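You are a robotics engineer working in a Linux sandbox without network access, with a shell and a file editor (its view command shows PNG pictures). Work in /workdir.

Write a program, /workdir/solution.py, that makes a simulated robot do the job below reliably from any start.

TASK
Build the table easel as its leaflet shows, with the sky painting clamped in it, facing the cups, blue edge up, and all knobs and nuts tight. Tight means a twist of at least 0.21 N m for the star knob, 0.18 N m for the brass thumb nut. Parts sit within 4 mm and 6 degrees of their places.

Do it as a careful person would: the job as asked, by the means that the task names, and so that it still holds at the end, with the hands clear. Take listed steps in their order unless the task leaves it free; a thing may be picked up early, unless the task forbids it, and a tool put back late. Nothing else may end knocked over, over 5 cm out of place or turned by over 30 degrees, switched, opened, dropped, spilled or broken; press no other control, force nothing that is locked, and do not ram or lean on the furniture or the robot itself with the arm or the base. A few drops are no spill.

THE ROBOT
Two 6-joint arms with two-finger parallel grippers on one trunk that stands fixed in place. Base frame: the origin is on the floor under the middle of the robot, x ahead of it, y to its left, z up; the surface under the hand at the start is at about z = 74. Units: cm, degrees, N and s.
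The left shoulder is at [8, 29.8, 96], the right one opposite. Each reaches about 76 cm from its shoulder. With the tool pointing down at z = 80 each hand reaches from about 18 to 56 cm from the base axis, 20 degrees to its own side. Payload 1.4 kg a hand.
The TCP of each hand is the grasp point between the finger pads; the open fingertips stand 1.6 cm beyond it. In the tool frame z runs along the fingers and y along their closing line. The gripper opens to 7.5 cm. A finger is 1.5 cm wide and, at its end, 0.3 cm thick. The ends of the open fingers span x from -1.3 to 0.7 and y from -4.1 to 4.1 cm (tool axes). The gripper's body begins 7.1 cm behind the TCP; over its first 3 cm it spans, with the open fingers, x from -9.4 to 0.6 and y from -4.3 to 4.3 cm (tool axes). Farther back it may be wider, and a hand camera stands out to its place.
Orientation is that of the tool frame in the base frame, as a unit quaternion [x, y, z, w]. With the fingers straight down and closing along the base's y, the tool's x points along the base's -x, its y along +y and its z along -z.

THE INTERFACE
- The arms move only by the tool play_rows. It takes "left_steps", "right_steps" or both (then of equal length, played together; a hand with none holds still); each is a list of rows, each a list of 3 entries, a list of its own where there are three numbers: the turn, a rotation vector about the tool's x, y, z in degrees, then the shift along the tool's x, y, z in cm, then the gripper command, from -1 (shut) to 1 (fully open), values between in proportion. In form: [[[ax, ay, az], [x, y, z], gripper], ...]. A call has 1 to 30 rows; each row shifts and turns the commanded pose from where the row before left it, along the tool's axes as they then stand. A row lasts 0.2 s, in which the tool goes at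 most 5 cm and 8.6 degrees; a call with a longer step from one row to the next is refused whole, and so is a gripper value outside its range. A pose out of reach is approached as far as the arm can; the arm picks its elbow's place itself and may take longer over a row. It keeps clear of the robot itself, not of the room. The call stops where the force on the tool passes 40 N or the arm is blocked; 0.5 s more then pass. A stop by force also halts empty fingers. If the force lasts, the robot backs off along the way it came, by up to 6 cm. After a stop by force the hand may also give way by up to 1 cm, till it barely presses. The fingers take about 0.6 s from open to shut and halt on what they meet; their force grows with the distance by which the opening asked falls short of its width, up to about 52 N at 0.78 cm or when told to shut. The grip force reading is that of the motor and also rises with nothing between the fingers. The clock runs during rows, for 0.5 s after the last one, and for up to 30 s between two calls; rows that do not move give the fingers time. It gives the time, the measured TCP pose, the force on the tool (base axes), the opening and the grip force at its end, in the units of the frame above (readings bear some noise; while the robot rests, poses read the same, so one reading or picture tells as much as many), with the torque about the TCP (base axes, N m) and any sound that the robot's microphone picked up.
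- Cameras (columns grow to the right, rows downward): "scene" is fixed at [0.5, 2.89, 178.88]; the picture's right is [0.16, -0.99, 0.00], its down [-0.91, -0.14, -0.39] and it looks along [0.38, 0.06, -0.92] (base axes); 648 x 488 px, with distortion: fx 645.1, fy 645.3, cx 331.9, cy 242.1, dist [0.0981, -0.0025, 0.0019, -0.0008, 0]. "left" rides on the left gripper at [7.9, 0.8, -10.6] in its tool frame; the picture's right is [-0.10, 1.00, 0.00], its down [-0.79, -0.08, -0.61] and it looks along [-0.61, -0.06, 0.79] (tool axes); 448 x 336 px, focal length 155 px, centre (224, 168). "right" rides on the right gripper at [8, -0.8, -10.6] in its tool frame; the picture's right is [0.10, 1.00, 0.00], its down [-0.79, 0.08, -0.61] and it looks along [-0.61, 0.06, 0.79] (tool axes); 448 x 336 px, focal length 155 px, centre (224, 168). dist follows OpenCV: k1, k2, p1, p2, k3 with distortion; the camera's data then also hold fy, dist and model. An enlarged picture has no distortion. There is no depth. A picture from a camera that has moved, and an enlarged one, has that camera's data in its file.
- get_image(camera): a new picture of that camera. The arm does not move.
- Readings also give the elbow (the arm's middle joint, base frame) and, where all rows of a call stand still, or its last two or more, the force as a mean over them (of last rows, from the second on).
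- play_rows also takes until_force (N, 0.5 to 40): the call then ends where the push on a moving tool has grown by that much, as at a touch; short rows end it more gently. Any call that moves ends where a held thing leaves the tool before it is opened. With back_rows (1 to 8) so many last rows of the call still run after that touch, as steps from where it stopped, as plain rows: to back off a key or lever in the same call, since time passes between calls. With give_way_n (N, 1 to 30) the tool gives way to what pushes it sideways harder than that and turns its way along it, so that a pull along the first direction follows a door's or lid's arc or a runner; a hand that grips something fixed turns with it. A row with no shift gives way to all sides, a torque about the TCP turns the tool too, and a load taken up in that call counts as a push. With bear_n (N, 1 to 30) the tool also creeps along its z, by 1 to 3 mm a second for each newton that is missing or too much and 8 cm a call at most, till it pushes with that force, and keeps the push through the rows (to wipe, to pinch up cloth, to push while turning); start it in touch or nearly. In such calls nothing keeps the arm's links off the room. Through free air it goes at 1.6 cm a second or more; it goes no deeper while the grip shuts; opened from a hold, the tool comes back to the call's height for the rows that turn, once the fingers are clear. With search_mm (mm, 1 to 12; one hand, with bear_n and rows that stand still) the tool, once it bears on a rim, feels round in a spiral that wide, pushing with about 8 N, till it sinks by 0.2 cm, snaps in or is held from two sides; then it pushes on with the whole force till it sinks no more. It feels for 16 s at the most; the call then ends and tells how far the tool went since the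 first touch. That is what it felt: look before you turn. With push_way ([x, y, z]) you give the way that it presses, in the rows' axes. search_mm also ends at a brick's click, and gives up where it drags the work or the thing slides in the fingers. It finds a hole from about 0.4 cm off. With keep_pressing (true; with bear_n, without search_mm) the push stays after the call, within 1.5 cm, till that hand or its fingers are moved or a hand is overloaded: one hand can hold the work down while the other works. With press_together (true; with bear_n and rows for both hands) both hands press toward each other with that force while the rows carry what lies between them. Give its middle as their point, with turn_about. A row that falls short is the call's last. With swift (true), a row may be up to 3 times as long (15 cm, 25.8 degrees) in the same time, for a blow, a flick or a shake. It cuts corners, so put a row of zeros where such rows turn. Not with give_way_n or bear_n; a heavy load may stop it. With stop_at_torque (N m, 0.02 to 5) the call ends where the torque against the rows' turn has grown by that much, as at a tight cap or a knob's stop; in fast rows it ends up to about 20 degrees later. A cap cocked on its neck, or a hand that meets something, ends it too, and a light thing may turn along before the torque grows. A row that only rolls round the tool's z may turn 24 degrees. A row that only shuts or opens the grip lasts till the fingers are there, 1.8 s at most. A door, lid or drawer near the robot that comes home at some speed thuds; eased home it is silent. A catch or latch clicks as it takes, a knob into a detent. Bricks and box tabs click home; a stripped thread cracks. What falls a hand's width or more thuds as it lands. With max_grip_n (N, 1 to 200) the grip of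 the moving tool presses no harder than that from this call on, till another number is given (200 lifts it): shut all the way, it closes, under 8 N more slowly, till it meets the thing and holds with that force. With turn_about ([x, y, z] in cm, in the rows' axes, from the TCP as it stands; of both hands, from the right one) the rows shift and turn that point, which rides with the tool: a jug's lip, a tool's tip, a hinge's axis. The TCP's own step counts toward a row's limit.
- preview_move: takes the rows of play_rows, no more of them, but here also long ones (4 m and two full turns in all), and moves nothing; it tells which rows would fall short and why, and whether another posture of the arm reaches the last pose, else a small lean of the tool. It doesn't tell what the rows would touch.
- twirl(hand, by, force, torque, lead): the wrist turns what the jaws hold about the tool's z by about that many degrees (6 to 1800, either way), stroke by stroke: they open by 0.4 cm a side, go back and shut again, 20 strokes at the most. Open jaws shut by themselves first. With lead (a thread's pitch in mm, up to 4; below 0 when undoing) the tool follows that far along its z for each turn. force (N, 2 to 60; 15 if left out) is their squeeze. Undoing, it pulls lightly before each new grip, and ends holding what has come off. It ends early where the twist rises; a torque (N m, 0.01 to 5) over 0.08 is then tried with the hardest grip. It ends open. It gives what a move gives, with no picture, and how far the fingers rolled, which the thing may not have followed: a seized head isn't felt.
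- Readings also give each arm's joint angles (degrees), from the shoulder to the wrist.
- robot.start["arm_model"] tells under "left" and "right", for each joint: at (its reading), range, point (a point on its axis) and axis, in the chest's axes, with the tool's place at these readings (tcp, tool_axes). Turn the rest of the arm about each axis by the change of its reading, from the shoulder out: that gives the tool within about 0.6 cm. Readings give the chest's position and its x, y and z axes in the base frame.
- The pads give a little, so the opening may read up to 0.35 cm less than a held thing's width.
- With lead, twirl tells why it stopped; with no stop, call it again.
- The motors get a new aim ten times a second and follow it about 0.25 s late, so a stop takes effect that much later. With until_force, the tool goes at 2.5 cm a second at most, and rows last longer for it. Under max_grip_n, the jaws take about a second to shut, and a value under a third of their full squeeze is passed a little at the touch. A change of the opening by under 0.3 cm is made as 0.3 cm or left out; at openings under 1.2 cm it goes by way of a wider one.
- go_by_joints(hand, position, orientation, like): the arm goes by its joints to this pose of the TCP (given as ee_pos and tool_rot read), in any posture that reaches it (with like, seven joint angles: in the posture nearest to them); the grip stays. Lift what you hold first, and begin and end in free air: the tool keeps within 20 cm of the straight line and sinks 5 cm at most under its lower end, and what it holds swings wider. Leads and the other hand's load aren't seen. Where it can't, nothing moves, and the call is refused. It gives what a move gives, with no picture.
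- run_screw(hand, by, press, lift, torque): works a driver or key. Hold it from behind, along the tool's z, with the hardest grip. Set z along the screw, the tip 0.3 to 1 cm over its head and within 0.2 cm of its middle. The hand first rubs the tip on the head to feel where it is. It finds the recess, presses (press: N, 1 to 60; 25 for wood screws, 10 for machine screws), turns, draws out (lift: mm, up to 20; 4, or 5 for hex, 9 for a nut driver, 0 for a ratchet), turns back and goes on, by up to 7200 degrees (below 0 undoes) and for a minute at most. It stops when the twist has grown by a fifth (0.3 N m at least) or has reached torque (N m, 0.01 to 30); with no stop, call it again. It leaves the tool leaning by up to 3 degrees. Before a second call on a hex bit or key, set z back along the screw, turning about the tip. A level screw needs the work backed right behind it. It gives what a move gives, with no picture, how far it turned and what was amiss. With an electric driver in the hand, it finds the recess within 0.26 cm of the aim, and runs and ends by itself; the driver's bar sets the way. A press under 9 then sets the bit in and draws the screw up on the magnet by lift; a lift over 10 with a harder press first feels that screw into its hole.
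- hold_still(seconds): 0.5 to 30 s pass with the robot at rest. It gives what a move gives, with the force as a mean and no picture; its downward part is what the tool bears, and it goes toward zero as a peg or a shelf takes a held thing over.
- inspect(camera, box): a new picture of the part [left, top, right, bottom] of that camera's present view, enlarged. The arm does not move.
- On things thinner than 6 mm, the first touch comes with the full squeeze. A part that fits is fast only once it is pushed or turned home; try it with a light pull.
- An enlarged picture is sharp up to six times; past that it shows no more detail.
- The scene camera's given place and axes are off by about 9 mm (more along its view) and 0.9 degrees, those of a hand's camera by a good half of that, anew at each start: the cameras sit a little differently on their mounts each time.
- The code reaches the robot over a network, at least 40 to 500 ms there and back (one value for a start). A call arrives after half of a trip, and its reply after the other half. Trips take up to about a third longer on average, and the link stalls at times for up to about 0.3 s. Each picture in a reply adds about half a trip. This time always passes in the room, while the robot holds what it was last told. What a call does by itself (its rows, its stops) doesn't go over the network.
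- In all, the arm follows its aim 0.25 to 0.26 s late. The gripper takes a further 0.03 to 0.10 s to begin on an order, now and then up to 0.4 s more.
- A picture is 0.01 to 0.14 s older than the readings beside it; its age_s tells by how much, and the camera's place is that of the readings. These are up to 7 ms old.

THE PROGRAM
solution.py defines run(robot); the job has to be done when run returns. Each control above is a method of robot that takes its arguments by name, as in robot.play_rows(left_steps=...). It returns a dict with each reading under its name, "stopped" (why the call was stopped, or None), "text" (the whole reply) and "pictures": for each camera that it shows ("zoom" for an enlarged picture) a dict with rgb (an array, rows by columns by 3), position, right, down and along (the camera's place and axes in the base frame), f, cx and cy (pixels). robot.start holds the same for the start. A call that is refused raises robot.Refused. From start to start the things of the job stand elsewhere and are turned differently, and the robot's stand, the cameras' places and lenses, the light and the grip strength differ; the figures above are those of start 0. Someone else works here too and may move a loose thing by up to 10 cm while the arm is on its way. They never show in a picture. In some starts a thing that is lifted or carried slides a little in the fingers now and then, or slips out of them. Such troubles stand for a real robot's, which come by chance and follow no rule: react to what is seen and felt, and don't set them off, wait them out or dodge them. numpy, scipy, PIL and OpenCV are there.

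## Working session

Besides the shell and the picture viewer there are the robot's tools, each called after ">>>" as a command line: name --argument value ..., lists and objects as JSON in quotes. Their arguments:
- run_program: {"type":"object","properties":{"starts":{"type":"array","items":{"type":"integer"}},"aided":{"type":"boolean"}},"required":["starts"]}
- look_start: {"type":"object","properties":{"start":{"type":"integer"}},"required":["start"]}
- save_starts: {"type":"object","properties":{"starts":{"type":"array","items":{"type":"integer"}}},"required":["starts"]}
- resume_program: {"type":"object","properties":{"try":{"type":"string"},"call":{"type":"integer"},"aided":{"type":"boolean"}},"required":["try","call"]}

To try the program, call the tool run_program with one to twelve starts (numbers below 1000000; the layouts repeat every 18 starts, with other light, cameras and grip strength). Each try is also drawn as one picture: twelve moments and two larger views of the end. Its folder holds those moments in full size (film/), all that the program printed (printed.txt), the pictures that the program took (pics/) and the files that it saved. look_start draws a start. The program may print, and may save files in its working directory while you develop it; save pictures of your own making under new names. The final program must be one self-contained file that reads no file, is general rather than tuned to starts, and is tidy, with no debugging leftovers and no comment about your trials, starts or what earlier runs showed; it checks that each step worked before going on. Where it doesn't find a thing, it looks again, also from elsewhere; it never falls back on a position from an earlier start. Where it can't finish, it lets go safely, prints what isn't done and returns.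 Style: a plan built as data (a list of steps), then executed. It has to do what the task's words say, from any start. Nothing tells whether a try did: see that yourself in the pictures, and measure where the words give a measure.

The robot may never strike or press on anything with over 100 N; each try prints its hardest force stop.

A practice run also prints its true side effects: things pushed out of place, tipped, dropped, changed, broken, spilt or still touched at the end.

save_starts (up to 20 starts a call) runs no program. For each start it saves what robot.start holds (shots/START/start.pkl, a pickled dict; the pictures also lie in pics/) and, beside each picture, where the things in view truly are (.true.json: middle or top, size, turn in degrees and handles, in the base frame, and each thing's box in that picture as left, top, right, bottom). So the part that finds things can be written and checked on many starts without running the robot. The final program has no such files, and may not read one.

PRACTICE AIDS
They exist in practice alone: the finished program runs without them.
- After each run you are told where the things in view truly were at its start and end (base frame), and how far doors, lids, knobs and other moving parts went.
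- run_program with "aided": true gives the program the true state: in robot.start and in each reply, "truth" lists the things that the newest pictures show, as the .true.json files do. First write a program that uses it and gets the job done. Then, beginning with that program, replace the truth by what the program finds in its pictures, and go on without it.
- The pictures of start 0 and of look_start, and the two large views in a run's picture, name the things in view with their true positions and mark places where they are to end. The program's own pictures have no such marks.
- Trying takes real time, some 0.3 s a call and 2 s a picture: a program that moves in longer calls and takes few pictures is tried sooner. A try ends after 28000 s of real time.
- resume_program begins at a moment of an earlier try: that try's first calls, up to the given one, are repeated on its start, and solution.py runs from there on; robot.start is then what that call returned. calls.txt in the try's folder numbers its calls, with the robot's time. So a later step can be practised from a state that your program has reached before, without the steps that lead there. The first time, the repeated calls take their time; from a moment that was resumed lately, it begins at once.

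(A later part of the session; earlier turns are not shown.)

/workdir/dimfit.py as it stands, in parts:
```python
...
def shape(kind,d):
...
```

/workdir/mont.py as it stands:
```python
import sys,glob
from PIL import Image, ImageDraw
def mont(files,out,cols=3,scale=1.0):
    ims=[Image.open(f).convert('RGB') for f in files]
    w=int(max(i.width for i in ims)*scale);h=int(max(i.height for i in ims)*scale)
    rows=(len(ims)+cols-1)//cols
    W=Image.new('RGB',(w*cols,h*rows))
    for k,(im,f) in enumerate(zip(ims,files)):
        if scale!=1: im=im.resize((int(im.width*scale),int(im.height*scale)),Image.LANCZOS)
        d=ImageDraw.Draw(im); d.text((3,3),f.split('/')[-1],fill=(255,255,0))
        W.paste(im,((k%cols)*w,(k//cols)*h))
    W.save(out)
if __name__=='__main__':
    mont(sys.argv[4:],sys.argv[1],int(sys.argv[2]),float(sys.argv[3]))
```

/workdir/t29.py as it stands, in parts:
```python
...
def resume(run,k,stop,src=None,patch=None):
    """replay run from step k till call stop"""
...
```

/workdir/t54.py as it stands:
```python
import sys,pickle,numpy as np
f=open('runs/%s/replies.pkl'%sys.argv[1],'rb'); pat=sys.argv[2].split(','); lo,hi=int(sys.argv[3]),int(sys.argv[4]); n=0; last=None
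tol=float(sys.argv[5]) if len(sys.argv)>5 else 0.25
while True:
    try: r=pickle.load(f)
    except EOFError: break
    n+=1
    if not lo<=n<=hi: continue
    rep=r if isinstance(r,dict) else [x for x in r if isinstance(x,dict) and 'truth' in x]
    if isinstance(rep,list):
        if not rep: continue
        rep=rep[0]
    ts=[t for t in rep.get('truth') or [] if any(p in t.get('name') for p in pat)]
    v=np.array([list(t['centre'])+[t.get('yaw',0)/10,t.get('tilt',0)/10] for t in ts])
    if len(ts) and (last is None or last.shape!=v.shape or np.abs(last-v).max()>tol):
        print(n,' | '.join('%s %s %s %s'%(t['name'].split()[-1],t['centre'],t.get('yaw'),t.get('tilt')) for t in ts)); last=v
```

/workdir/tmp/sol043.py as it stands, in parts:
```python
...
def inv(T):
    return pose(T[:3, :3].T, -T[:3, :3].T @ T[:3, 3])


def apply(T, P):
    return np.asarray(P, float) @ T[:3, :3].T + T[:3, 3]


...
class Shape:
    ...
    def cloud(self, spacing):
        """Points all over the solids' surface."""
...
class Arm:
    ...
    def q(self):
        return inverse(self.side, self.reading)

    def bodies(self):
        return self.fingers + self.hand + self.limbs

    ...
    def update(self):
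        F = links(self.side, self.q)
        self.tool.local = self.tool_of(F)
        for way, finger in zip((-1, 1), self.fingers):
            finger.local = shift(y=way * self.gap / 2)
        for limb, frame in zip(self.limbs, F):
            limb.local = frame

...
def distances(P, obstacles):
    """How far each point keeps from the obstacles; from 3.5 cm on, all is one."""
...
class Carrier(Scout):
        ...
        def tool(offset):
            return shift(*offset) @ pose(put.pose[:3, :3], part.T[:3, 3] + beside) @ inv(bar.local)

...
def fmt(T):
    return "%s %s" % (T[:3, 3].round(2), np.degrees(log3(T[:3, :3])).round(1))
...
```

```bash
cd /workdir; ls runs/043_start175 | head -30; ls runs/043_start175/film; sed -n 1,200p src/j_grasp.py
```

```text
calls.txt
film
film.png
log.txt
pics
printed.txt
replies.pkl
solution.py
state_0.pkl
state_1.pkl
state_10.pkl
state_11.pkl
state_12.pkl
state_13.pkl
state_14.pkl
state_2.pkl
state_3.pkl
state_4.pkl
state_5.pkl
state_6.pkl
state_7.pkl
state_8.pkl
state_9.pkl
v001.jpg
v002.jpg
v003.jpg
v004.jpg
v005.jpg
v006.jpg
v007.jpg
00_0s.png
01_52s.png
02_119s.png
03_171s.png
04_240s.png
05_338s.png
06_466s.png
07_645s.png
08_932s.png
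09_1094s.png
10_1285s.png
11_1447s.png


# ---------------------------------------------------------------- choosing how to hold a part

class Grasp:
    """The tool in a part's axes, the part's width between the pads, the opening to come with, and a cost."""

    def __init__(self, pose, width, opening, cost):
        self.pose, self.width, self.opening, self.cost = pose, width, opening, cost

    def but_at(self, pose):
        return Grasp(pose, self.width, self.opening, self.cost)


def pinch(point, pitch, level, depth=0.7):
    """The tool with the point between its pads, depth beyond the TCP, raised or lowered till the fingers reach the level."""
    G = tool_at(point, 0, pitch) @ shift(-0.1, 0, -depth)
    return shift(z=level - apply(G, FINGERS[1].corners)[:, 2].min()) @ G


def across(width, opening, places, level, pitches, extra=0):
    """Grasps across a part that lies along x, from both of its ends' sides; the first place and pitch are the best."""
    return [Grasp(turn(Z, yaw) @ pinch((x, 0, 0), pitch, level), width, opening,
                  extra + abs(x - places[0]) / 4 + abs(pitch - pitches[0]) / 30)
            for yaw in (0, 180) for x in places for pitch in pitches]


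def about(width, opening, level, pitches, extra=0):
    """Grasps of a round part; the first pitch is the best."""
    return [Grasp(pinch((0, 0, 0), pitch, level), width, opening, extra + abs(pitch - pitches[0]) / 20) for pitch in pitches]


def moved(T, grasps):
    return [held.but_at(T @ held.pose) for held in grasps]


def turns(step):
    return np.array([turn(Z, angle) for angle in range(0, 360, step)])


ROUND, TWO_WAYS, ONE_WAY = turns(15), turns(180), turns(360)
LAID = turn(X, 90) @ turn(Z, 90)
BY_SOCKET = [Grasp(shift(x=k * 8.97) @ turn(Z, 90) @ pinch((0.02, 0, 0), pitch, BEAM - 0.8 - pitch / 60, 1.4), 6.07, 7.5, 3 - pitch / 5)
             for k in (-1, 1) for pitch in (-10, -14, -18, -24)]
Handling = collections.namedtuple("Handling", "turns squeeze grasps")
HANDLING = {
    "base": Handling(ONE_WAY, 200, moved(shift(0, STUD_Y, BOARD), across(4, 5.6, (0,), 0.6, (0, 15, -15, 30)))),
    "beam": Handling(TWO_WAYS, 200, across(4, 5.0, (0,), 1.4, (0, 15, 30, -15))[:4] + BY_SOCKET),
    "knob": Handling(ROUND, 200, about(3.05, 4.4, 0.25, (0, 15, 30, 45, -15))),
    "upright": Handling(TWO_WAYS, 200, [Grasp(LAID @ pinch((z, 0, 0), pitch, -0.55), 1.8, 2.6, abs(z - 9) / 3 + abs(pitch + 20) / 15)
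                                       for z in (9, 11, 13) for pitch in (-30, -20, -12, 0)]),
    "peg": Handling(ROUND, 200, about(1.4, 2.8, 3.05, (-30, -42, -20, -10, 0, 15, 30, 45))
                    + moved(LAID @ turn(Z, 180), across(1.4, 2.8, (-3.9,), -0.5, (46, 35, 20, 0, -20), 4)[:5])),
    "ledge": Handling(ONE_WAY, 200, across(5.6, 6.8, (-8.9,), 0.2, (47, 43, 51)) + across(5.6, 6.8, (0, -4), 0.3, (0, 20, -20))),
    "painting": Handling(ONE_WAY, 200, across(1.8, 3.4, (0, -4), 11.2, (20, 32, 45)) + across(1.8, 3.4, (-7.5,), 11.0, (45, 60, 75), 2)),
    "clamp": Handling(ONE_WAY, 200, across(5.8, 7.0, (0, -3, -5.5, 3), 0.3, (15, 0, 30, 45))),
    "rail": Handling(TWO_WAYS, 200, across(2.4, 3.8, (0, -2.5, 2.5, -5, 5), 0.2, (15, 0, 30, 45))[:20]),
    "nut": Handling(ROUND, 200, about(2.6, 4.0, 0.3, (25, 35, 45, 12, 0, -15))),
    "cup": Handling(ROUND, 25, about(4.2, 5.8, 1.6, (30, 42, 50, 15, 0, -15, -30))),
}
NUDGE, YIELDING = 0.9, ("beam", "upright", "ledge", "clamp", "rail", "knob", "nut", "cup")
LIFT = np.array([shift(z=height) for height in (4.5, 2, 0)])


def over(part, height):
    """The offset from which a hand comes down on a part: at a slant, close to the robot's stand."""
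    return shift(0.3 * height * (part.bounds()[0][0] < FRONT + 1.5), 0, height)


def overhang(part):
    """How far a part has to slide out from under the stand before it can be lifted."""
    return max(0.0, FRONT + 0.6 - part.bounds()[0][0])


class Option(collections.namedtuple("Option", "cost arm grasp pose")):
    """A part at a pose, held by an arm with a grasp."""

    def room(self, obstacles):
        qs = [self.arm.joints_for(lift @ self.pose @ self.grasp.pose, 1) for lift in LIFT[::2]]
        return self.arm.room(qs, self.grasp.opening, obstacles, floor=0, own=False)


def strain(arm, tools):
    """How hard runs of tool poses (along the last axis but two) are on the arm; infinite where it can't do them."""
    q = inverse(arm.side, tools)
    lens = (tools @ arm.camera.local[:, 3])[..., :3]
    barred = (STAND.distance(lens.reshape(-1, 3)).reshape(lens.shape[:-1]) < 1.5) | (lens[..., 2] < TABLE + 1.2)
    least = np.where(barred, -1, slack(q)).min(-1)
    return np.where(least < 0, np.inf, np.maximum(0, 30 - least) ** 2 / 120 + np.abs(q[..., -1, 4:]) @ (1 / 90, 1 / 200))


def ease(arm, held, kind, poses, offsets):
    """The cost of this grasp for each of the part's poses and each of its like turns, obstacles aside."""
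    tools = offsets @ (poses[..., None, :, :] @ HANDLING[kind].turns @ held.pose)[..., None, :, :]
    lowest = tools[..., 2, :] @ np.array([(x, y, z, 1) for x, _, z in TIPS for y in both(held.opening / 2)]).T
    return np.where(lowest.min((-1, -2)) < TABLE - 0.1, np.inf, strain(arm, tools))


def only_nudges(arm, qs, gap, obstacles):
    """Whether the fingertips go free, so that their sloping backs at most edge a loose part aside."""
    firm = [body for body in obstacles if body.parent or body.kind not in YIELDING]
    tips = np.vstack([cloud[cloud[:, 2] > 0.8] + (0, way * gap / 2, 0) for way, cloud in FINGER_CLOUDS.items()])
    tips = np.vstack([apply(arm.tool_of(links(arm.side, q)), tips) for q in qs])
    return clearance(tips, obstacles, floor=0) > 0.15 and arm.room(qs, gap, firm, floor=TABLE - 0.6) > 0


def screened(eye, point, obstacles):
    """Whether a part hides what lies round the point from the eye."""
    point = point + 1.2 * unit(eye - point)
    near = [body for body in obstacles if body.kind in HANDLING and np.linalg.norm(body.T[:3, 3] - point) < 25]
    return any(body.shape.hides(apply(inv(body.T), eye), apply(inv(body.T), [point]), -0.3)[0] for body in near)


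def best_turn(arm, held, kind, T, offsets, obstacles):
    """The best of the like turns of a part at T for this grasp, with the hand going through the offsets."""
    best, costs = Option(math.inf, arm, held, None), ease(arm, held, kind, T, offsets)
    for k in np.argsort(costs):
        if costs[k] >= best.cost:
            break
        qs = [arm.joints_for(offset @ T @ HANDLING[kind].turns[k] @ held.pose, 1) for offset in offsets]
        if slack(np.array(qs)).min() < 2:
            continue
        room = arm.room(qs[-1:], held.opening, obstacles, floor=TABLE - 0.6)
        if room > -NUDGE:
            room = min(room, arm.room(qs[:-1], held.opening, obstacles, floor=TABLE - 0.6))
        cost = costs[k] + 4 * max(0, 0.7 - room)
        if cost < best.cost and HANDLING[kind].turns is ROUND:
            eye = (offsets[-2] @ T @ ROUND[k] @ held.pose @ arm.camera.local)[:3, 3]
            cost += 6 * screened(eye, apply(T, (0, 0, SHAPES[kind].corners[:, 2].max())), obstacles)
        if cost < best.cost and (room > 0 or room > -NUDGE and only_nudges(arm, qs, held.opening, obstacles)):
            best = Option(cost, arm, held, T @ HANDLING[kind].turns[k])
    return best


def options(arms, kind, T, offsets, obstacles, skew=0):
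    """For each arm and grasp that can serve, the best way to hold a part at T; skew: once it is turned so about the grasp."""
    found = (best_turn(arm, held, kind, T @ turn(Z, skew, held.pose[:3, 3]), offsets, obstacles) for arm in arms
             for held in HANDLING[kind].grasps + [arm.grasp] * (arm.load is not None and arm.load.kind == kind))
    return {(option.arm, option.grasp): option for option in found if option.pose is not None}


def best_pair(picks, puts):
    """The cost, pick and put of the best grasp that serves at both ends."""
    pairs = [(picks[key].cost + puts[key].cost + key[1].cost, picks[key], puts[key]) for key in picks if key in puts]
    return min(pairs, key=lambda pair: pair[0], default=(math.inf, None, None))


FINGERTIP = Grasp(np.eye(4), 0, 0, 0)
TIPS = np.array([(0.68, 0, 1.55), (-0.35, 0, 1.4)])
TOUCHES = np.array([tool_at((0, 0, 0), yaw, pitch) @ turn(Z, roll) for pitch in (0, 12, 25, 33, 40, 46, 52, 60, 70)
                    for yaw in range(0, 360, 15 if pitch else 360) for roll in range(0, 360, 30 if pitch else 15)])


def hover(T, normal):
    return shift(*(1.5 * normal)) @ T @ shift(z=-2)


def best_touch(arms, points, normal, moves, obstacles, part=None, dent=0.4):
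    """The option for setting shut fingertips on one of these points and going through the moves, denting no part deeper."""
    tips = TIPS @ TOUCHES[:, :3, :3].transpose(0, 2, 1)
    tips = tips[np.arange(len(tips)), (tips @ normal).argmin(1)]
    tools = np.array([shift(*(point - tip)) @ R for point in points for R, tip in zip(TOUCHES, tips)])
    slants = np.degrees(np.arccos(np.clip(-tools[:, :3, 2] @ normal, -1, 1)))
    runs = np.stack([hover(tools, normal)] + [shift(*move) @ tools for move in moves] + [hover(shift(*moves[-1]) @ tools, normal)], 1)
    costs = np.array([strain(arm, runs) + np.where(slants < 66, slants / 15, np.inf) for arm in arms])
    rough = np.vstack([HAND_SHAPE.corners[:8], FINGERS[-1].corners[8:], FINGERS[1].corners[8:]])
    for k in np.flatnonzero(np.isfinite(costs).any(0)):
        if clearance(np.vstack([apply(T, rough) for T in runs[k, 1:-1]]), obstacles) < 0.4:
            costs[:, k] = np.inf
    for i, k in np.argwhere(np.isfinite(costs))[np.argsort(costs[np.isfinite(costs)])][:400]:
        arm = arms[i]
        qs = np.array([arm.joints_for(T, 1) for T in runs[k]])
        if slack(qs).min() > 1.5 and arm.room(qs, 0, obstacles) > 0.2:
            if part is None or arm.room([arm.joints_for(shift(*(dent * normal)) @ tools[k])], 0, [part]) > 0:
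                return Option(costs[i, k], arm, FINGERTIP, tools[k])
    return None
```

```bash
cd /workdir; cat src/e_arm.py; cat src/c_parts.py
```

```text
# ---------------------------------------------------------------- an arm as it truly stands

JOINT_AXES = (2, 1, 1, 1, 0, 2)
WEIGHTS = ((1, (0, 0, 15), 1.3), (2, (14, 0, 5), 1.0), (3, (4, 0, -4), 0.5), (6, (-4, 0, -9), 0.8))
ERRORS, PASSING = 28, slice(22, 28)
FINGER_CLOUDS = {way: FINGERS[way].cloud(0.8) for way in FINGERS}
LIMB_CLOUDS = {2: LIMBS[2].cloud(3.0), 3: LIMBS[3].cloud(2.2)}


def joint_rates(F):
    """How each joint turns and shifts the tool, in columns."""
    axes = np.array([frame[:3, k] for frame, k in zip(F, JOINT_AXES)])
    return np.r_[axes.T, np.cross(axes, [F[6][:3, 3] - frame[:3, 3] for frame in F[:6]]).T]


# The joints' zeros are off, most so at the wrist, but the tool's place reads about right when it hangs straight ahead.
ZEROS = np.radians([1.0, 1.0, 1.0, 2.8, 2.0, 1.7])
AHEAD = joint_rates(links("left", inverse("left", tool_at((33, 29.8, 88))))) * np.repeat([0, 1], 3)[:, None]


def error_terms(F):
    """How the tool is turned and shifted from its reading by one standard deviation of each of the arm's errors.

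    They are: the joints' zeros, their sag, the hand's seat, the stand's, and a rest that passes as the arm moves."""
    J = joint_rates(F)
    centres = np.array([apply(F[i], c) for i, c, _ in WEIGHTS])
    borne = np.triu(np.ones((4, 4))) * [mass for *_, mass in WEIGHTS]
    arms = borne @ centres - borne.sum(1)[:, None] * [frame[:3, 3] for frame in F[1:5]]
    torques = 0.098 * (arms[:, 0] * J[1, 1:5] - arms[:, 1] * J[0, 1:5])
    return np.hstack([(J - AHEAD) * ZEROS, J[:, 1:5] * torques * np.radians([0.3, 0.3, 1, 1]),
                      np.kron(np.diag([math.radians(1.5), 0.35]), F[6][:3, :3]), play(1.0, 0.35), play(0.25, 0.12)])


class Arm:
    """One arm: its readings, what is known of their errors, and its bodies."""

    def __init__(self, side, mount):
        self.side, self.mount, self.errors = side, mount, np.zeros(ERRORS)
        self.reading, self.aim, self.gap, self.grip = np.eye(4), np.eye(4), 7.5, 1.0
        self.load, self.grasp, self.watching, self.travelled = None, None, False, False
        self.tool = Body("tool", None, np.eye(4))
        self.camera = Body("camera", None, mount, self.tool)
        self.fingers = [Body("robot", FINGERS[way], np.eye(4), self.tool) for way in (-1, 1)]
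        self.hand = [Body("robot", HAND_SHAPE, np.eye(4), self.tool), Body("lens", lens_shape(mount), np.eye(4), self.tool)]
        self.limbs = [Body("robot", shape, np.eye(4)) for shape in LIMBS]
        self.hand_cloud = np.vstack([body.shape.cloud(1.3) for body in self.hand])

    @property
    def q(self):
        return inverse(self.side, self.reading)

    def bodies(self):
        return self.fingers + self.hand + self.limbs

    def tool_of(self, F):
        return nudged(F[6], F[6][:3, 3], error_terms(F) @ self.errors)

    def update(self):
        F = links(self.side, self.q)
        self.tool.local = self.tool_of(F)
        for way, finger in zip((-1, 1), self.fingers):
            finger.local = shift(y=way * self.gap / 2)
        for limb, frame in zip(self.limbs, F):
            limb.local = frame

    def joints_for(self, T, rounds=2):
        """The joint readings with which the tool is truly at T."""
        aim, q = T, inverse(self.side, T)
        for _ in range(rounds):
            aim = aim @ inv(self.tool_of(links(self.side, q))) @ T
            q = inverse(self.side, aim)
        return q

    def outline(self, gap):
        """Points on the hand in the tool's axes, and the room that each of them wants."""
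        fingers = np.vstack([FINGER_CLOUDS[way] + (0, way * gap / 2, 0) for way in (-1, 1)])
        return np.vstack([fingers, self.hand_cloud]), np.r_[0.06 * (1.55 - fingers[:, 2]), np.full(len(self.hand_cloud), 0.5)]

    def room(self, qs, gap, obstacles, load=np.zeros((0, 3)), floor=TABLE, own=True):
        """The least clearance (cm) of the arm, and of points that it carries, over these postures; own: from the robot too."""
        points, pad = self.outline(gap)
        pad = np.r_[pad, np.zeros(len(load)), np.full(sum(map(len, LIMB_CLOUDS.values())), 0.5)]
        clouds, least = [], 9.0
        for q in qs:
            F = links(self.side, q)
            hand = apply(self.tool_of(F), np.vstack([points, load]))
            clouds += [hand] + [apply(F[i], cloud) for i, cloud in LIMB_CLOUDS.items()]
            if own and hand[:, 0].min() < FRONT + 5:
                least = min(least, STAND.distance(apply(F[6], points)).min() - 0.55)
            for i in range(3 * own):
                least = min(least, 2 * LIMBS[i].distance(apply(inv(F[i]), hand[len(points) - len(self.hand_cloud)::3])).min() + 0.3)
        return min(least, clearance(np.vstack(clouds), obstacles, np.tile(pad, len(qs)), floor))


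def distances(P, obstacles):
    """How far each point keeps from the obstacles; from 3.5 cm on, all is one."""
    d = np.full(len(P), 3.5)
    low, high = P.min(0) - 3.5, P.max(0) + 3.5
    for body in obstacles:
        lo, hi = body.bounds()
        if np.all(lo < high) and np.all(hi > low):
            near = np.flatnonzero(P[:, 2] < hi[2] + 3.5)
            for k in (0, 1):
                near = near[np.abs(P[near, k] - (lo[k] + hi[k]) / 2) < (hi[k] - lo[k]) / 2 + 3.5]
            if len(near):
                d[near] = np.minimum(d[near], body.shape.distance(apply(inv(body.T), P[near])))
    return d


def clearance(P, obstacles, pad=0.0, floor=TABLE):
    """How far the points keep from the floor level and the obstacles, less their pads."""
    return float((np.minimum(distances(P, obstacles), P[:, 2] - floor) - pad).min())


class Doubt:
    """The joint covariance of all that is estimated: poses of bodies and errors of arms."""

    def __init__(self):
        self.spans, self.P = {}, np.zeros((0, 0))

    def reset(self, key, basis):
        if key not in self.spans:
            self.spans[key] = slice(len(self.P), len(self.P) + len(basis))
            self.P = np.pad(self.P, (0, len(basis)))
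        self.P[self.spans[key]] = self.P[:, self.spans[key]] = 0
        self.widen(key, basis)

    def widen(self, key, basis):
        self.P[self.spans[key], self.spans[key]] += basis @ basis.T

    def widen_together(self, bases):
        """Widen the doubt of several bodies by steps that they take in common."""
        rows = [k for key in bases for k in range(len(self.P))[self.spans[key]]]
        steps = np.array([step for basis in bases.values() for step in basis])
        self.P[np.ix_(rows, rows)] += steps @ steps.T if rows else 0

    def mark(self):
        return self.P.copy(), {key: key.errors.copy() if isinstance(key, Arm) else key.local for key in self.spans}

    def rewind(self, mark):
        self.P, values = mark
        for key, value in values.items():
            if isinstance(key, Arm):
                key.errors = value
                key.update()
            else:
                key.local = value

    def fade(self, arm, keep):
        """The passing part of an arm's error is renewed as the arm moves."""
        rows = np.arange(len(self.P))[self.spans[arm]][PASSING]
        arm.errors[PASSING] *= keep
        self.P[rows] *= keep
        self.P[:, rows] *= keep
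        self.P[rows, rows] += 1 - keep ** 2

    def freedom(self, bodies, arms):
        """The steps of these bodies and of the arms' tools for a row of unit numbers, and the whole state's steps."""
        A = np.zeros((len(bodies) + len(arms), 6, len(self.P)))
        for rows, key in zip(A, bodies + arms):
            rows[:, self.spans[key]] = error_terms(links(key.side, key.q)) if key in arms else np.eye(6)
        A = A.reshape(-1, len(self.P))
        sizes, ways = np.linalg.eigh(A @ self.P @ A.T)
        sizes, ways = np.sqrt(sizes[sizes > 1e-10]), ways[:, sizes > 1e-10]
        steps = (ways * sizes).reshape(-1, 6, len(sizes))
        return dict(zip(bodies + [arm.tool for arm in arms], steps)), self.P @ A.T @ ways / sizes

    def accept(self, gain, a, spread):
        change = gain @ a
        self.P -= gain @ (np.eye(len(a)) - spread) @ gain.T
        for key, span in self.spans.items():
            if isinstance(key, Arm):
                key.errors += change[span]
                key.update()
            else:
                key.local = nudged(key.local, pivot_of(key), change[span])


# Each part's origin is the middle of its underside, x runs along it and its front is -y.
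BOARD, BEAM, SOCKET = 2.0, 3.6, 3.6
STUD_X, STUD_Y, STUD_TOP = 10.0, 3.75, 7.0
POST_X, POST_TOP, POST_TIP, CROSS_HOLE = 5.0, 23.8, 26.2, 5.2
PEG_SHANK, PEG_LENGTH = 2.6, 4.9
WELL_X, WELL_Y, WELL_DEPTH = 7.0, -4.0, 1.0
LEDGE, LEDGE_Y, CLAMP_Y = 2.2, 1.1, 1.0


def part_shapes():
    base = Shape().block(both(12.5), both(7.25), (0.05, BOARD - 0.03))
    beam = Shape().block(both(12), both(2), (0, BEAM))
    ledge = Shape().bar(both(10.5), [(2.8, 0), (2.8, LEDGE), (-1.8, LEDGE), (-1.8, 3.97), (-2.8, 3.97), (-2.8, 0)])
    ledge.box(both(10.5), both(2.8), (0, LEDGE)).box(both(10.5), (-2.8, -1.8), (0, 3.97))
    clamp = Shape().bar(both(7.5), [(2.9, 0), (2.9, 2.3), (-2.9, 2.3), (-2.9, 0), (-2.25, 0), (-2.25, 0.7), (2.25, 0.7), (2.25, 0)])
    clamp.box(both(7.5), both(2.9), (0.7, 2.3)).box(both(7.5), (-2.9, -2.25), (0, 0.7)).box(both(7.5), (2.25, 2.9), (0, 0.7))
    rail = Shape().block(both(6.8), both(1.2), (0, 1.2))
    post = Shape().block(both(0.9), both(0.9), (0.23, 22.9)).frame(both(0.6), both(0.6), POST_TOP).frame(both(0.76), both(0.76), 0)
    for taper in (((0.9, 0.23), (0.76, 0)), ((0.9, 22.9), (0.6, POST_TOP))):
        post.solid([(a * w, b * w, z) for a in (-1, 1) for b in (-1, 1) for w, z in taper])
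    post.barrel(0, 0, (POST_TOP, POST_TIP - 0.1), 0.3).ring((0, 0, POST_TIP - 0.1), 0.28)
    for k in (-1, 1):
        base.barrel(k * STUD_X, STUD_Y, (BOARD, STUD_TOP - 0.15), 0.39).ring((k * STUD_X, STUD_Y, STUD_TOP - 0.15), 0.37)
        base.ring((k * WELL_X, WELL_Y, BOARD - 0.03), 2.12)
        beam.ring((k * STUD_X, 0, BEAM), 0.5).frame(both(0.93, k * POST_X), both(0.93), BEAM)
        ledge.frame(both(0.93, k * POST_X), both(0.93, LEDGE_Y), LEDGE)
        clamp.frame(both(0.93, k * POST_X), both(0.93, CLAMP_Y), 2.3)
        rail.ring((k * POST_X, 0, 1.2), 0.56)
        post.ring((0, k * 0.9, CROSS_HOLE), 0.41, X, Z)
        for j in (-1, 1):
            post.line((k * 0.9, j * 0.9, 22.9), (k * 0.6, j * 0.6, POST_TOP))
    peg = Shape().barrel(0, 0, (0, 0.25), 0.27, 0.39).barrel(0, 0, (0.25, PEG_SHANK), 0.39).ring((0, 0, 0.01), 0.27)
    peg.barrel(0, 0, (PEG_SHANK, PEG_LENGTH - 0.05), 0.7).ring((0, 0, PEG_SHANK), 0.7).ring((0, 0, PEG_LENGTH - 0.04), 0.66)
    cup = Shape().barrel(0, 0, (0, 3.3), 2.04, 2.07).ring((0, 0, 3.36), 2.17).ring((0, 0, 0.03), 2.04)
    nut = Shape().barrel(0, 0, (0.6, 1.4), 1.28).barrel(0, 0, (0, 0.6), 0.73)
    nut.ring((0, 0, 0.6), 1.28).ring((0, 0, 1.4), 1.28).ring((0, 0, 1.5), 0.31)
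    knob = Shape().barrel(0, 0, (0.48, 1.45), 1.5).barrel(0, 0, (0, 0.48), 0.8)
    knob.ring((0, 0, 0.48), 1.5).ring((0, 0, 1.5), 1.47).ring((0, 0, 1.5), 0.4)
    painting = Shape().block(both(8.97), both(0.89), (0, 12.97))
    return {"base": base, "beam": beam, "knob": knob, "upright": post, "peg": peg, "ledge": ledge,
            "painting": painting, "clamp": clamp, "rail": rail, "nut": nut, "cup": cup}


SHAPES = part_shapes()
HOLDER_FLOOR = 0.8
HOLDER = Shape().box(both(4), both(3.2), (-HOLDER_FLOOR, 0)).box(both(4), both(2), (0, 2.5))
CROSS_RINGS = Shape().ring((0, -0.9, CROSS_HOLE), 0.41, X, Z).ring((0, 0.9, CROSS_HOLE), 0.41, X, Z)
CROSS_RINGS.box(both(0.4), both(0.4), both(0.4, CROSS_HOLE))


def finger_shape(way):
    """One finger in the tool's axes, its pad at y = 0."""
    def piece(*corners):
        return shape.solid([(x, way * y, z) for x, ys, z in corners for y in ys])

    shape = Shape()
    shape.line(*[(x, way * y, z) for x, y, z in ((0.74, 2.28, -5.0), (0.72, 0.75, -1.29), (0.7, 0.27, 1.46), (0.62, 0.04, 1.55),
                                                 (-0.34, 0, 1.36), (-1.59, 0.01, 0.08), (-4.66, 0.21, -3.3))])
    piece((0.7, (0, 0.28), 1.55), (-0.35, (0, 0.25), 1.4), (0.72, (0, 0.75), -1.3), (-2.85, (0.1, 0.6), -1.3))
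    piece((0.72, (0, 0.75), -1.3), (-2.85, (0.1, 0.6), -1.3), (0.74, (0.2, 2.2), -4.6), (-6.2, (0.2, 2.0), -4.6))
    piece((0.75, (0.2, 2.7), -4.6), (-9.5, (0.2, 2.7), -4.6), (0.75, (-0.5, 2.7), -7.1), (-9.5, (-0.5, 2.7), -7.1))
    return shape


def hand_shape():
    hand = Shape().box((-9.4, 0.75), both(4.3), (-9.0, -5.7)).box((-9.4, -6.8), both(1.7), (-11.6, -9.0))
    return hand.cylinder(-HAND[0], 0, (-19.5, -9.0), (3.1, 3.1), 10)


def lens_shape(mount):
    """The hand's camera and its boom, in the tool's axes."""
    cube = apply(mount, list(itertools.product(both(1.3), both(1.3), (-2.8, -0.3))))
    return Shape().solid(cube).solid([apply(mount, (0, 0, -1.6)) * (k, k, 1) + (0, y, z) for k in (0, 1)
                                      for y in both(0.7) for z in both(0.7)])


FINGERS = {way: finger_shape(way) for way in (-1, 1)}
HAND_SHAPE = hand_shape()
LIMBS = [Shape().cylinder(0, 0, (-14, 4.5), (5, 5), 8),
         Shape().box(both(3), both(3.2), (0, 20)).box(both(3.8), both(4.2), (18, 30.2)),
         Shape().box((-3.5, 6), both(4.2), (-3.5, 9.5)).box((5, 24.5), both(3), (3, 9)),
         Shape().box((-3, 6), both(3.8), (-3.2, 3.2)).box((3, 10.3), both(3.2), (-10.6, -2)),
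         Shape().box(both(3.2), both(3.2), (-3, 3))]
FRONT = 16.25
STAND = Shape().box((-14, FRONT), both(43.3), (79.5, 85.8)).cylinder(-4.4, 0.6, (83, 150), (4.5, 4.5), 8)
STAND.line((FRONT, -43, 79.5), (FRONT, 43, 79.5)).line((8, -43.3, 85.8), (FRONT, -43.3, 85.8), (FRONT, 43.3, 85.8), (8, 43.3, 85.8))
```

```bash
cd /workdir; cat t55.py; cat t29.py; cat t36.py; ls runs/043_start175/pics | sed -n '1,3p'; ls runs/043_start175/pics | grep -E "^6(0[0-9]|1[0-7])"
```

```text
from t29 import *
import sys
run,step,stop=sys.argv[1],int(sys.argv[2]),int(sys.argv[3]); nv=int(sys.argv[4])
G=resume(run,step,stop); globals().update({k:v for k,v in G.items() if not k.startswith('__') and k not in('load','G')})
w=G['W']; arm=[a for a in w.arms if a.load][0]; part=arm.load; views=G['SHOTS'][-nv:]
print([v.camera is arm.camera for v in views])
def show(t): print(t,fmt(arm.grasp.pose@part.local),'all',np.round(w.supports(views,[part])[part],2),'cross',np.round(w.supports(views,[part],True)[part],2))
show('now'); L=part.local
for d in np.arange(-1,1.01,0.1):
    part.local=L@shift(z=d); show('%.1f'%d)
part.local=L
for seed in range(4):
    m=w.doubt.mark(); w.rng=np.random.default_rng(seed)
    w.doubt.widen(part,4*IN_HAND); w.study(views,[part]); show('seek'); w.doubt.rewind(m)
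import sys
sys.argv=sys.argv
from replay import *
import numpy as np
def rp(d,stop,src=None):
    d=os.path.abspath(d); code=open(src or d+'/solution.py').read(); os.makedirs('/workdir/tmp/replay',exist_ok=True); os.chdir('/workdir/tmp/replay')
    G={'__name__':'sol'}; exec(compile(code,'solution.py','exec'),G); G['Rec'].save=lambda *a:None; G['checkpoint']=lambda *a:True
    shoot=G['Shop'].shoot; G['SHOTS']=[]
    def keep(self,*a,**k): G['W']=self; v=shoot(self,*a,**k); G['SHOTS']=G['SHOTS'][-5:]+[v]; return v
    G['Shop'].shoot=keep
    return G
import pickle,builtins
def load(G,d,k,robot):
    builtins._G=G
    class U(pickle.Unpickler):
        def persistent_load(self,k): return robot if k=='robot' else G['SHAPES'][k]
    return U(open('%s/state_%d.pkl'%(d,k),'rb')).load()
def resume(run,k,stop,src=None,patch=None):
    """replay run from step k till call stop"""
    d='/workdir/runs/'+run; G=rp(d,stop,src); R=Replay(d,10**9)
    import re; n0=int(re.search(r'#(\d+)',open(d+'/log.txt').read())[1]); R.n=n0
    c,w=load(G,d,k,R)
    if 'upgrade' in G: G['upgrade'](w)
    while R.n<c: pickle.load(R.f); R.n+=1
    R.stop=stop; G['_C'][0]=c; G['W']=w
    if patch: patch(G)
    try:
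        for step in G['PLAN'][k:]: G['attempt'](w,step)
    except End: pass
    os.chdir('/workdir'); return G
if __name__=='__main__':
    exec(open('/workdir/dev.py').read())
    ims=[]
    for run,stop in (('034_start54',35),('034_start56',34),('034_start62',34),('034_start63',34)):
        G=resume(run,1,stop); w=G['W']
        for v in G['SHOTS'][-2:]:
            arm=w.arms[0] if w.arms[0].reading[1,3]<45 else w.arms[1]
            im=draw(v,arm.fingers,w.screens(),2 if v.size[0]<500 else 1.4)
            ims.append(im)
        print(run,[ (a.side,fmt(inv(a.mount)@a.camera.local)) if 0 else untwist(inv(a.mount)@a.camera.local) for a in w.arms])
    sheet(ims[:2]+ims[2:8:2]+ims[3:4],cols=2)
import sys,os,pickle,numpy as np,builtins
os.chdir('/workdir/tmp')
G={'__name__':'sol'}; exec(compile(open(os.environ.get('SRC','/workdir/solution.py')).read(),'solution.py','exec'),G); builtins._G=G
globals().update({k:v for k,v in G.items() if not k.startswith('__')})
def load(run,k):
    class U(pickle.Unpickler):
        def persistent_load(self,p): return None if p=='robot' else SHAPES[p]
    w=U(open('/workdir/runs/%s/state_%d.pkl'%(run,k),'rb')).load()[1]
    return upgrade(w) if 'upgrade' in G else w
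if __name__=='__main__':
  for run in ('037_start72','037_start61','037_start65'):
    W=load(run,1); part=W.loose('beam')[0]; print(run,fmt(part.T),fmt(W.fixtures[0].T))
    offsets = np.array([over(part, lift[2, 3]) for lift in LIFT]); obs=W.fixed_things([part]); puts=W.puts(SEATS['foot beam'],obs)
    for arm in W.arms:
        for i,g in list(enumerate(HANDLING['beam'].grasps))[4:]:
            for T in TWO_WAYS:
                qs=[arm.joints_for(o@part.T@T@g.pose,1) for o in offsets]
                if slack(np.array(qs)).min()>-5: print(arm.side,i,(part.T@T@g.pose)[:3,3].round(1),'slack %.0f'%slack(np.array(qs)).min(),'own',[round(arm.room([q],7.5,[]),2) for q in qs],'stand %.2f'%arm.room(qs,7.5,W.fixtures[:1],own=False),'all %.2f'%arm.room(qs,7.5,obs,own=False),'strain %.1f'%strain(arm,offsets@part.T@T@g.pose),(arm,g) in puts)
000_left.json
000_left.png
000_right.json
600_zoom.json
600_zoom.png
602_left.json
602_left.png
603_zoom.json
603_zoom.png
604_zoom.json
604_zoom.png
606_left.json
606_left.png
607_zoom.json
607_zoom.png
608_zoom.json
608_zoom.png
610_left.json
610_left.png
611_zoom.json
611_zoom.png
612_zoom.json
612_zoom.png
615_left.json
615_left.png
616_zoom.json
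616_zoom.png
617_zoom.json
617_zoom.png
```

```bash
cd /workdir; cat > t60.py <<'E'
from t29 import *
import sys
run,step,stop=sys.argv[1],int(sys.argv[2]),int(sys.argv[3])
G=resume(run,step,stop); globals().update({k:v for k,v in G.items() if not k.startswith('__') and k not in('load','G')})
w=G['W']; arm=[a for a in w.arms if a.load][0]; part=arm.load
print(fmt(arm.tool.T), arm.q.round(1))
for b in arm.bodies():
    P=apply(b.T,b.shape.cloud(0.5))
    for t in w.things:
        if t is not part:
            d=distances(P,[t]); 
            if d.min()<2: print(arm.bodies().index(b),b.kind,t.kind,round(d.min(),2),P[d.argmin()].round(1),apply(inv(arm.tool.T),P[d.argmin()]).round(1))
E
python t60.py 043_start175 14 603 2>&1 | tail -20; python mont.py tmp/a.png 3 1 runs/043_start175/pics/{606_left,607_zoom,608_zoom,610_left,612_zoom,615_left}.png
```

```text
[33.94 11.22 94.07] [ 65.6 112.2 -32.8] [-23.4 -13.5 138.3   7.6 -29.1 -23.9]
1 robot upright 1.8 [37.2 12.3 97.1] [-2.9  3.4 -1.3]
```

View /workdir/tmp/a.png

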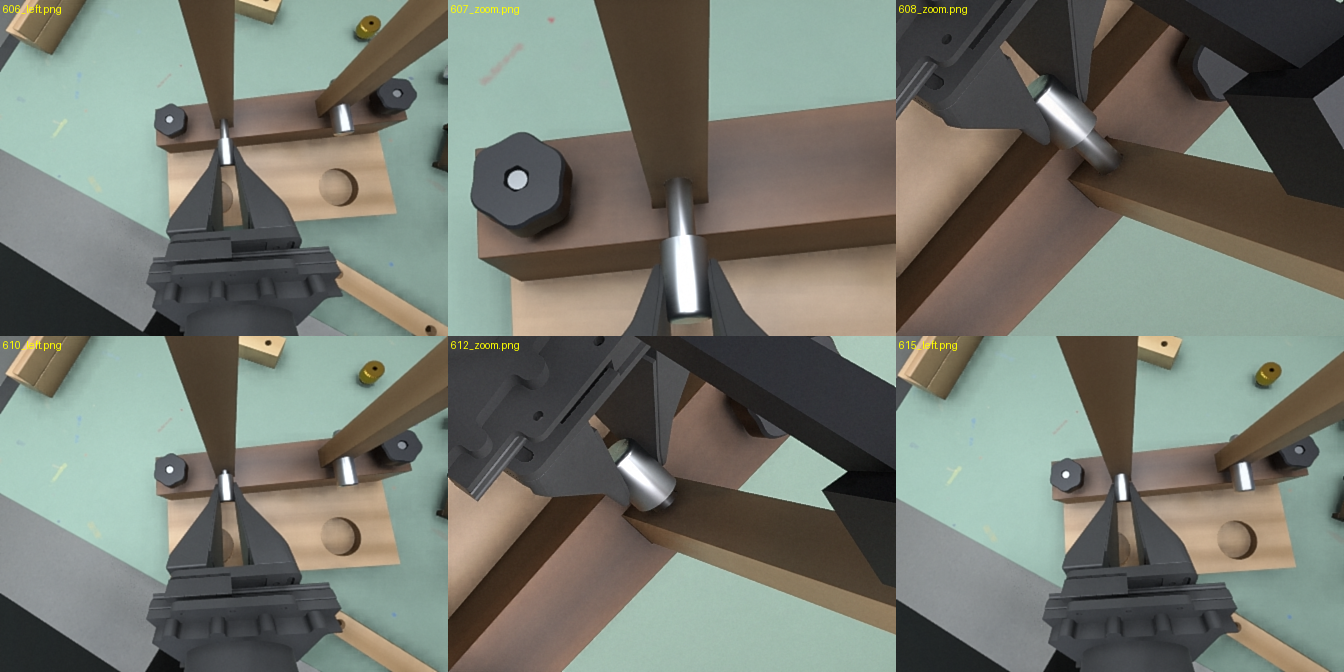

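```bash
cd /workdir; python mont.py tmp/a.png 1 0.9 runs/043_start175/v18{0,2,3}.jpg; python t54.py 043_start175 "ledge,upright,base" 590 616 0.03 2>&1 | cut -c1-200 | tail -40
```

```text
590 base [36.1, 1.7, 77.5] -60.0 0 | upright [36.8, 8.0, 89.1] -60.0 0 | peg [36.2, 7.6, 81.2] -60.0 91 | upright [41.8, -0.6, 89.1] -60.0 0 | peg [41.2, -1.0, 81.2] -59.0 91 | ledge [38.2, 3.3, 105.7
591 base [36.1, 1.7, 77.5] -60.0 0 | upright [36.8, 8.0, 89.1] -60.0 0 | peg [36.2, 7.6, 81.2] -60.0 91 | upright [41.8, -0.6, 89.1] -60.0 0 | peg [41.2, -1.0, 81.2] -59.0 91 | ledge [38.3, 3.1, 104.9
592 base [36.1, 1.7, 77.5] -60.0 0 | upright [36.8, 8.0, 89.1] -60.0 0 | peg [36.2, 7.6, 81.2] -60.0 91 | upright [41.8, -0.6, 89.1] -60.0 0 | peg [41.2, -1.0, 81.2] -59.0 91 | ledge [38.4, 3.3, 104.9
595 base [36.1, 1.7, 77.5] -60.0 0 | upright [36.8, 8.0, 89.1] -60.0 0 | peg [36.2, 7.6, 81.2] -60.0 91 | upright [41.8, -0.6, 89.1] -60.0 0 | peg [41.2, -1.1, 81.2] -59.0 91 | ledge [38.4, 3.2, 100.7
598 base [36.1, 1.7, 77.5] -60.0 0 | upright [36.9, 8.1, 89.1] -60.0 1 | peg [36.2, 7.6, 81.2] -60.0 91 | upright [41.9, -0.6, 89.1] -60.0 0 | peg [41.2, -1.0, 81.2] -59.0 91 | ledge [38.5, 3.3, 99.2]
599 base [36.1, 1.7, 77.5] -60.0 0 | upright [36.9, 8.1, 89.1] -60.0 0 | peg [36.2, 7.6, 81.2] -60.0 91 | upright [41.9, -0.6, 89.1] -60.0 0 | peg [41.2, -1.0, 81.2] -59.0 91 | ledge [38.5, 3.3, 97.9]
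600 base [36.1, 1.7, 77.5] -60.0 0 | upright [36.9, 8.1, 89.1] -60.0 1 | peg [36.2, 7.6, 81.2] -60.0 91 | upright [41.9, -0.6, 89.1] -60.0 0 | peg [41.2, -1.0, 81.2] -59.0 91 | ledge [38.5, 3.3, 96.5]
601 base [36.1, 1.7, 77.5] -60.0 0 | upright [36.9, 8.1, 89.1] -60.0 1 | peg [36.2, 7.6, 81.2] -60.0 91 | upright [41.9, -0.6, 89.1] -60.0 0 | peg [41.2, -1.0, 81.2] -59.0 91 | ledge [38.5, 3.2, 95.3]
604 base [36.1, 1.7, 77.5] -60.0 0 | upright [37.1, 7.9, 89.1] -60.0 1 | peg [36.2, 7.6, 81.2] -60.0 91 | upright [42.0, -0.8, 89.1] -60.0 1 | peg [41.2, -1.1, 81.2] -59.0 91 | ledge [38.6, 3.0, 94.8]
606 base [36.1, 1.7, 77.5] -60.0 0 | upright [37.1, 7.9, 89.1] -60.0 1 | peg [36.3, 7.6, 81.2] -60.0 91 | upright [42.0, -0.8, 89.1] -60.0 1 | peg [41.2, -1.1, 81.2] -59.0 91 | ledge [38.6, 3.0, 94.8]
607 base [36.2, 1.7, 77.5] -61.0 0 | upright [37.3, 7.8, 89.1] -61.0 1 | peg [36.5, 7.5, 81.2] -61.0 91 | upright [42.2, -0.9, 89.1] -61.0 1 | peg [41.4, -1.2, 81.2] -60.0 91 | ledge [38.9, 2.9, 94.6]
610 base [36.6, 1.4, 77.5] -62.0 0 | upright [37.8, 7.5, 89.1] -62.0 1 | peg [37.0, 7.3, 81.2] -62.0 91 | upright [42.5, -1.3, 89.1] -62.0 1 | peg [41.7, -1.5, 81.2] -61.0 91 | ledge [39.2, 2.6, 94.4]
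613 base [36.6, 1.4, 77.5] -62.0 0 | upright [37.5, 7.6, 89.1] -62.0 1 | peg [36.9, 7.3, 81.2] -62.0 91 | upright [42.2, -1.2, 89.1] -62.0 1 | peg [41.6, -1.5, 81.2] -62.0 92 | ledge [38.9, 2.7, 83.9]
```

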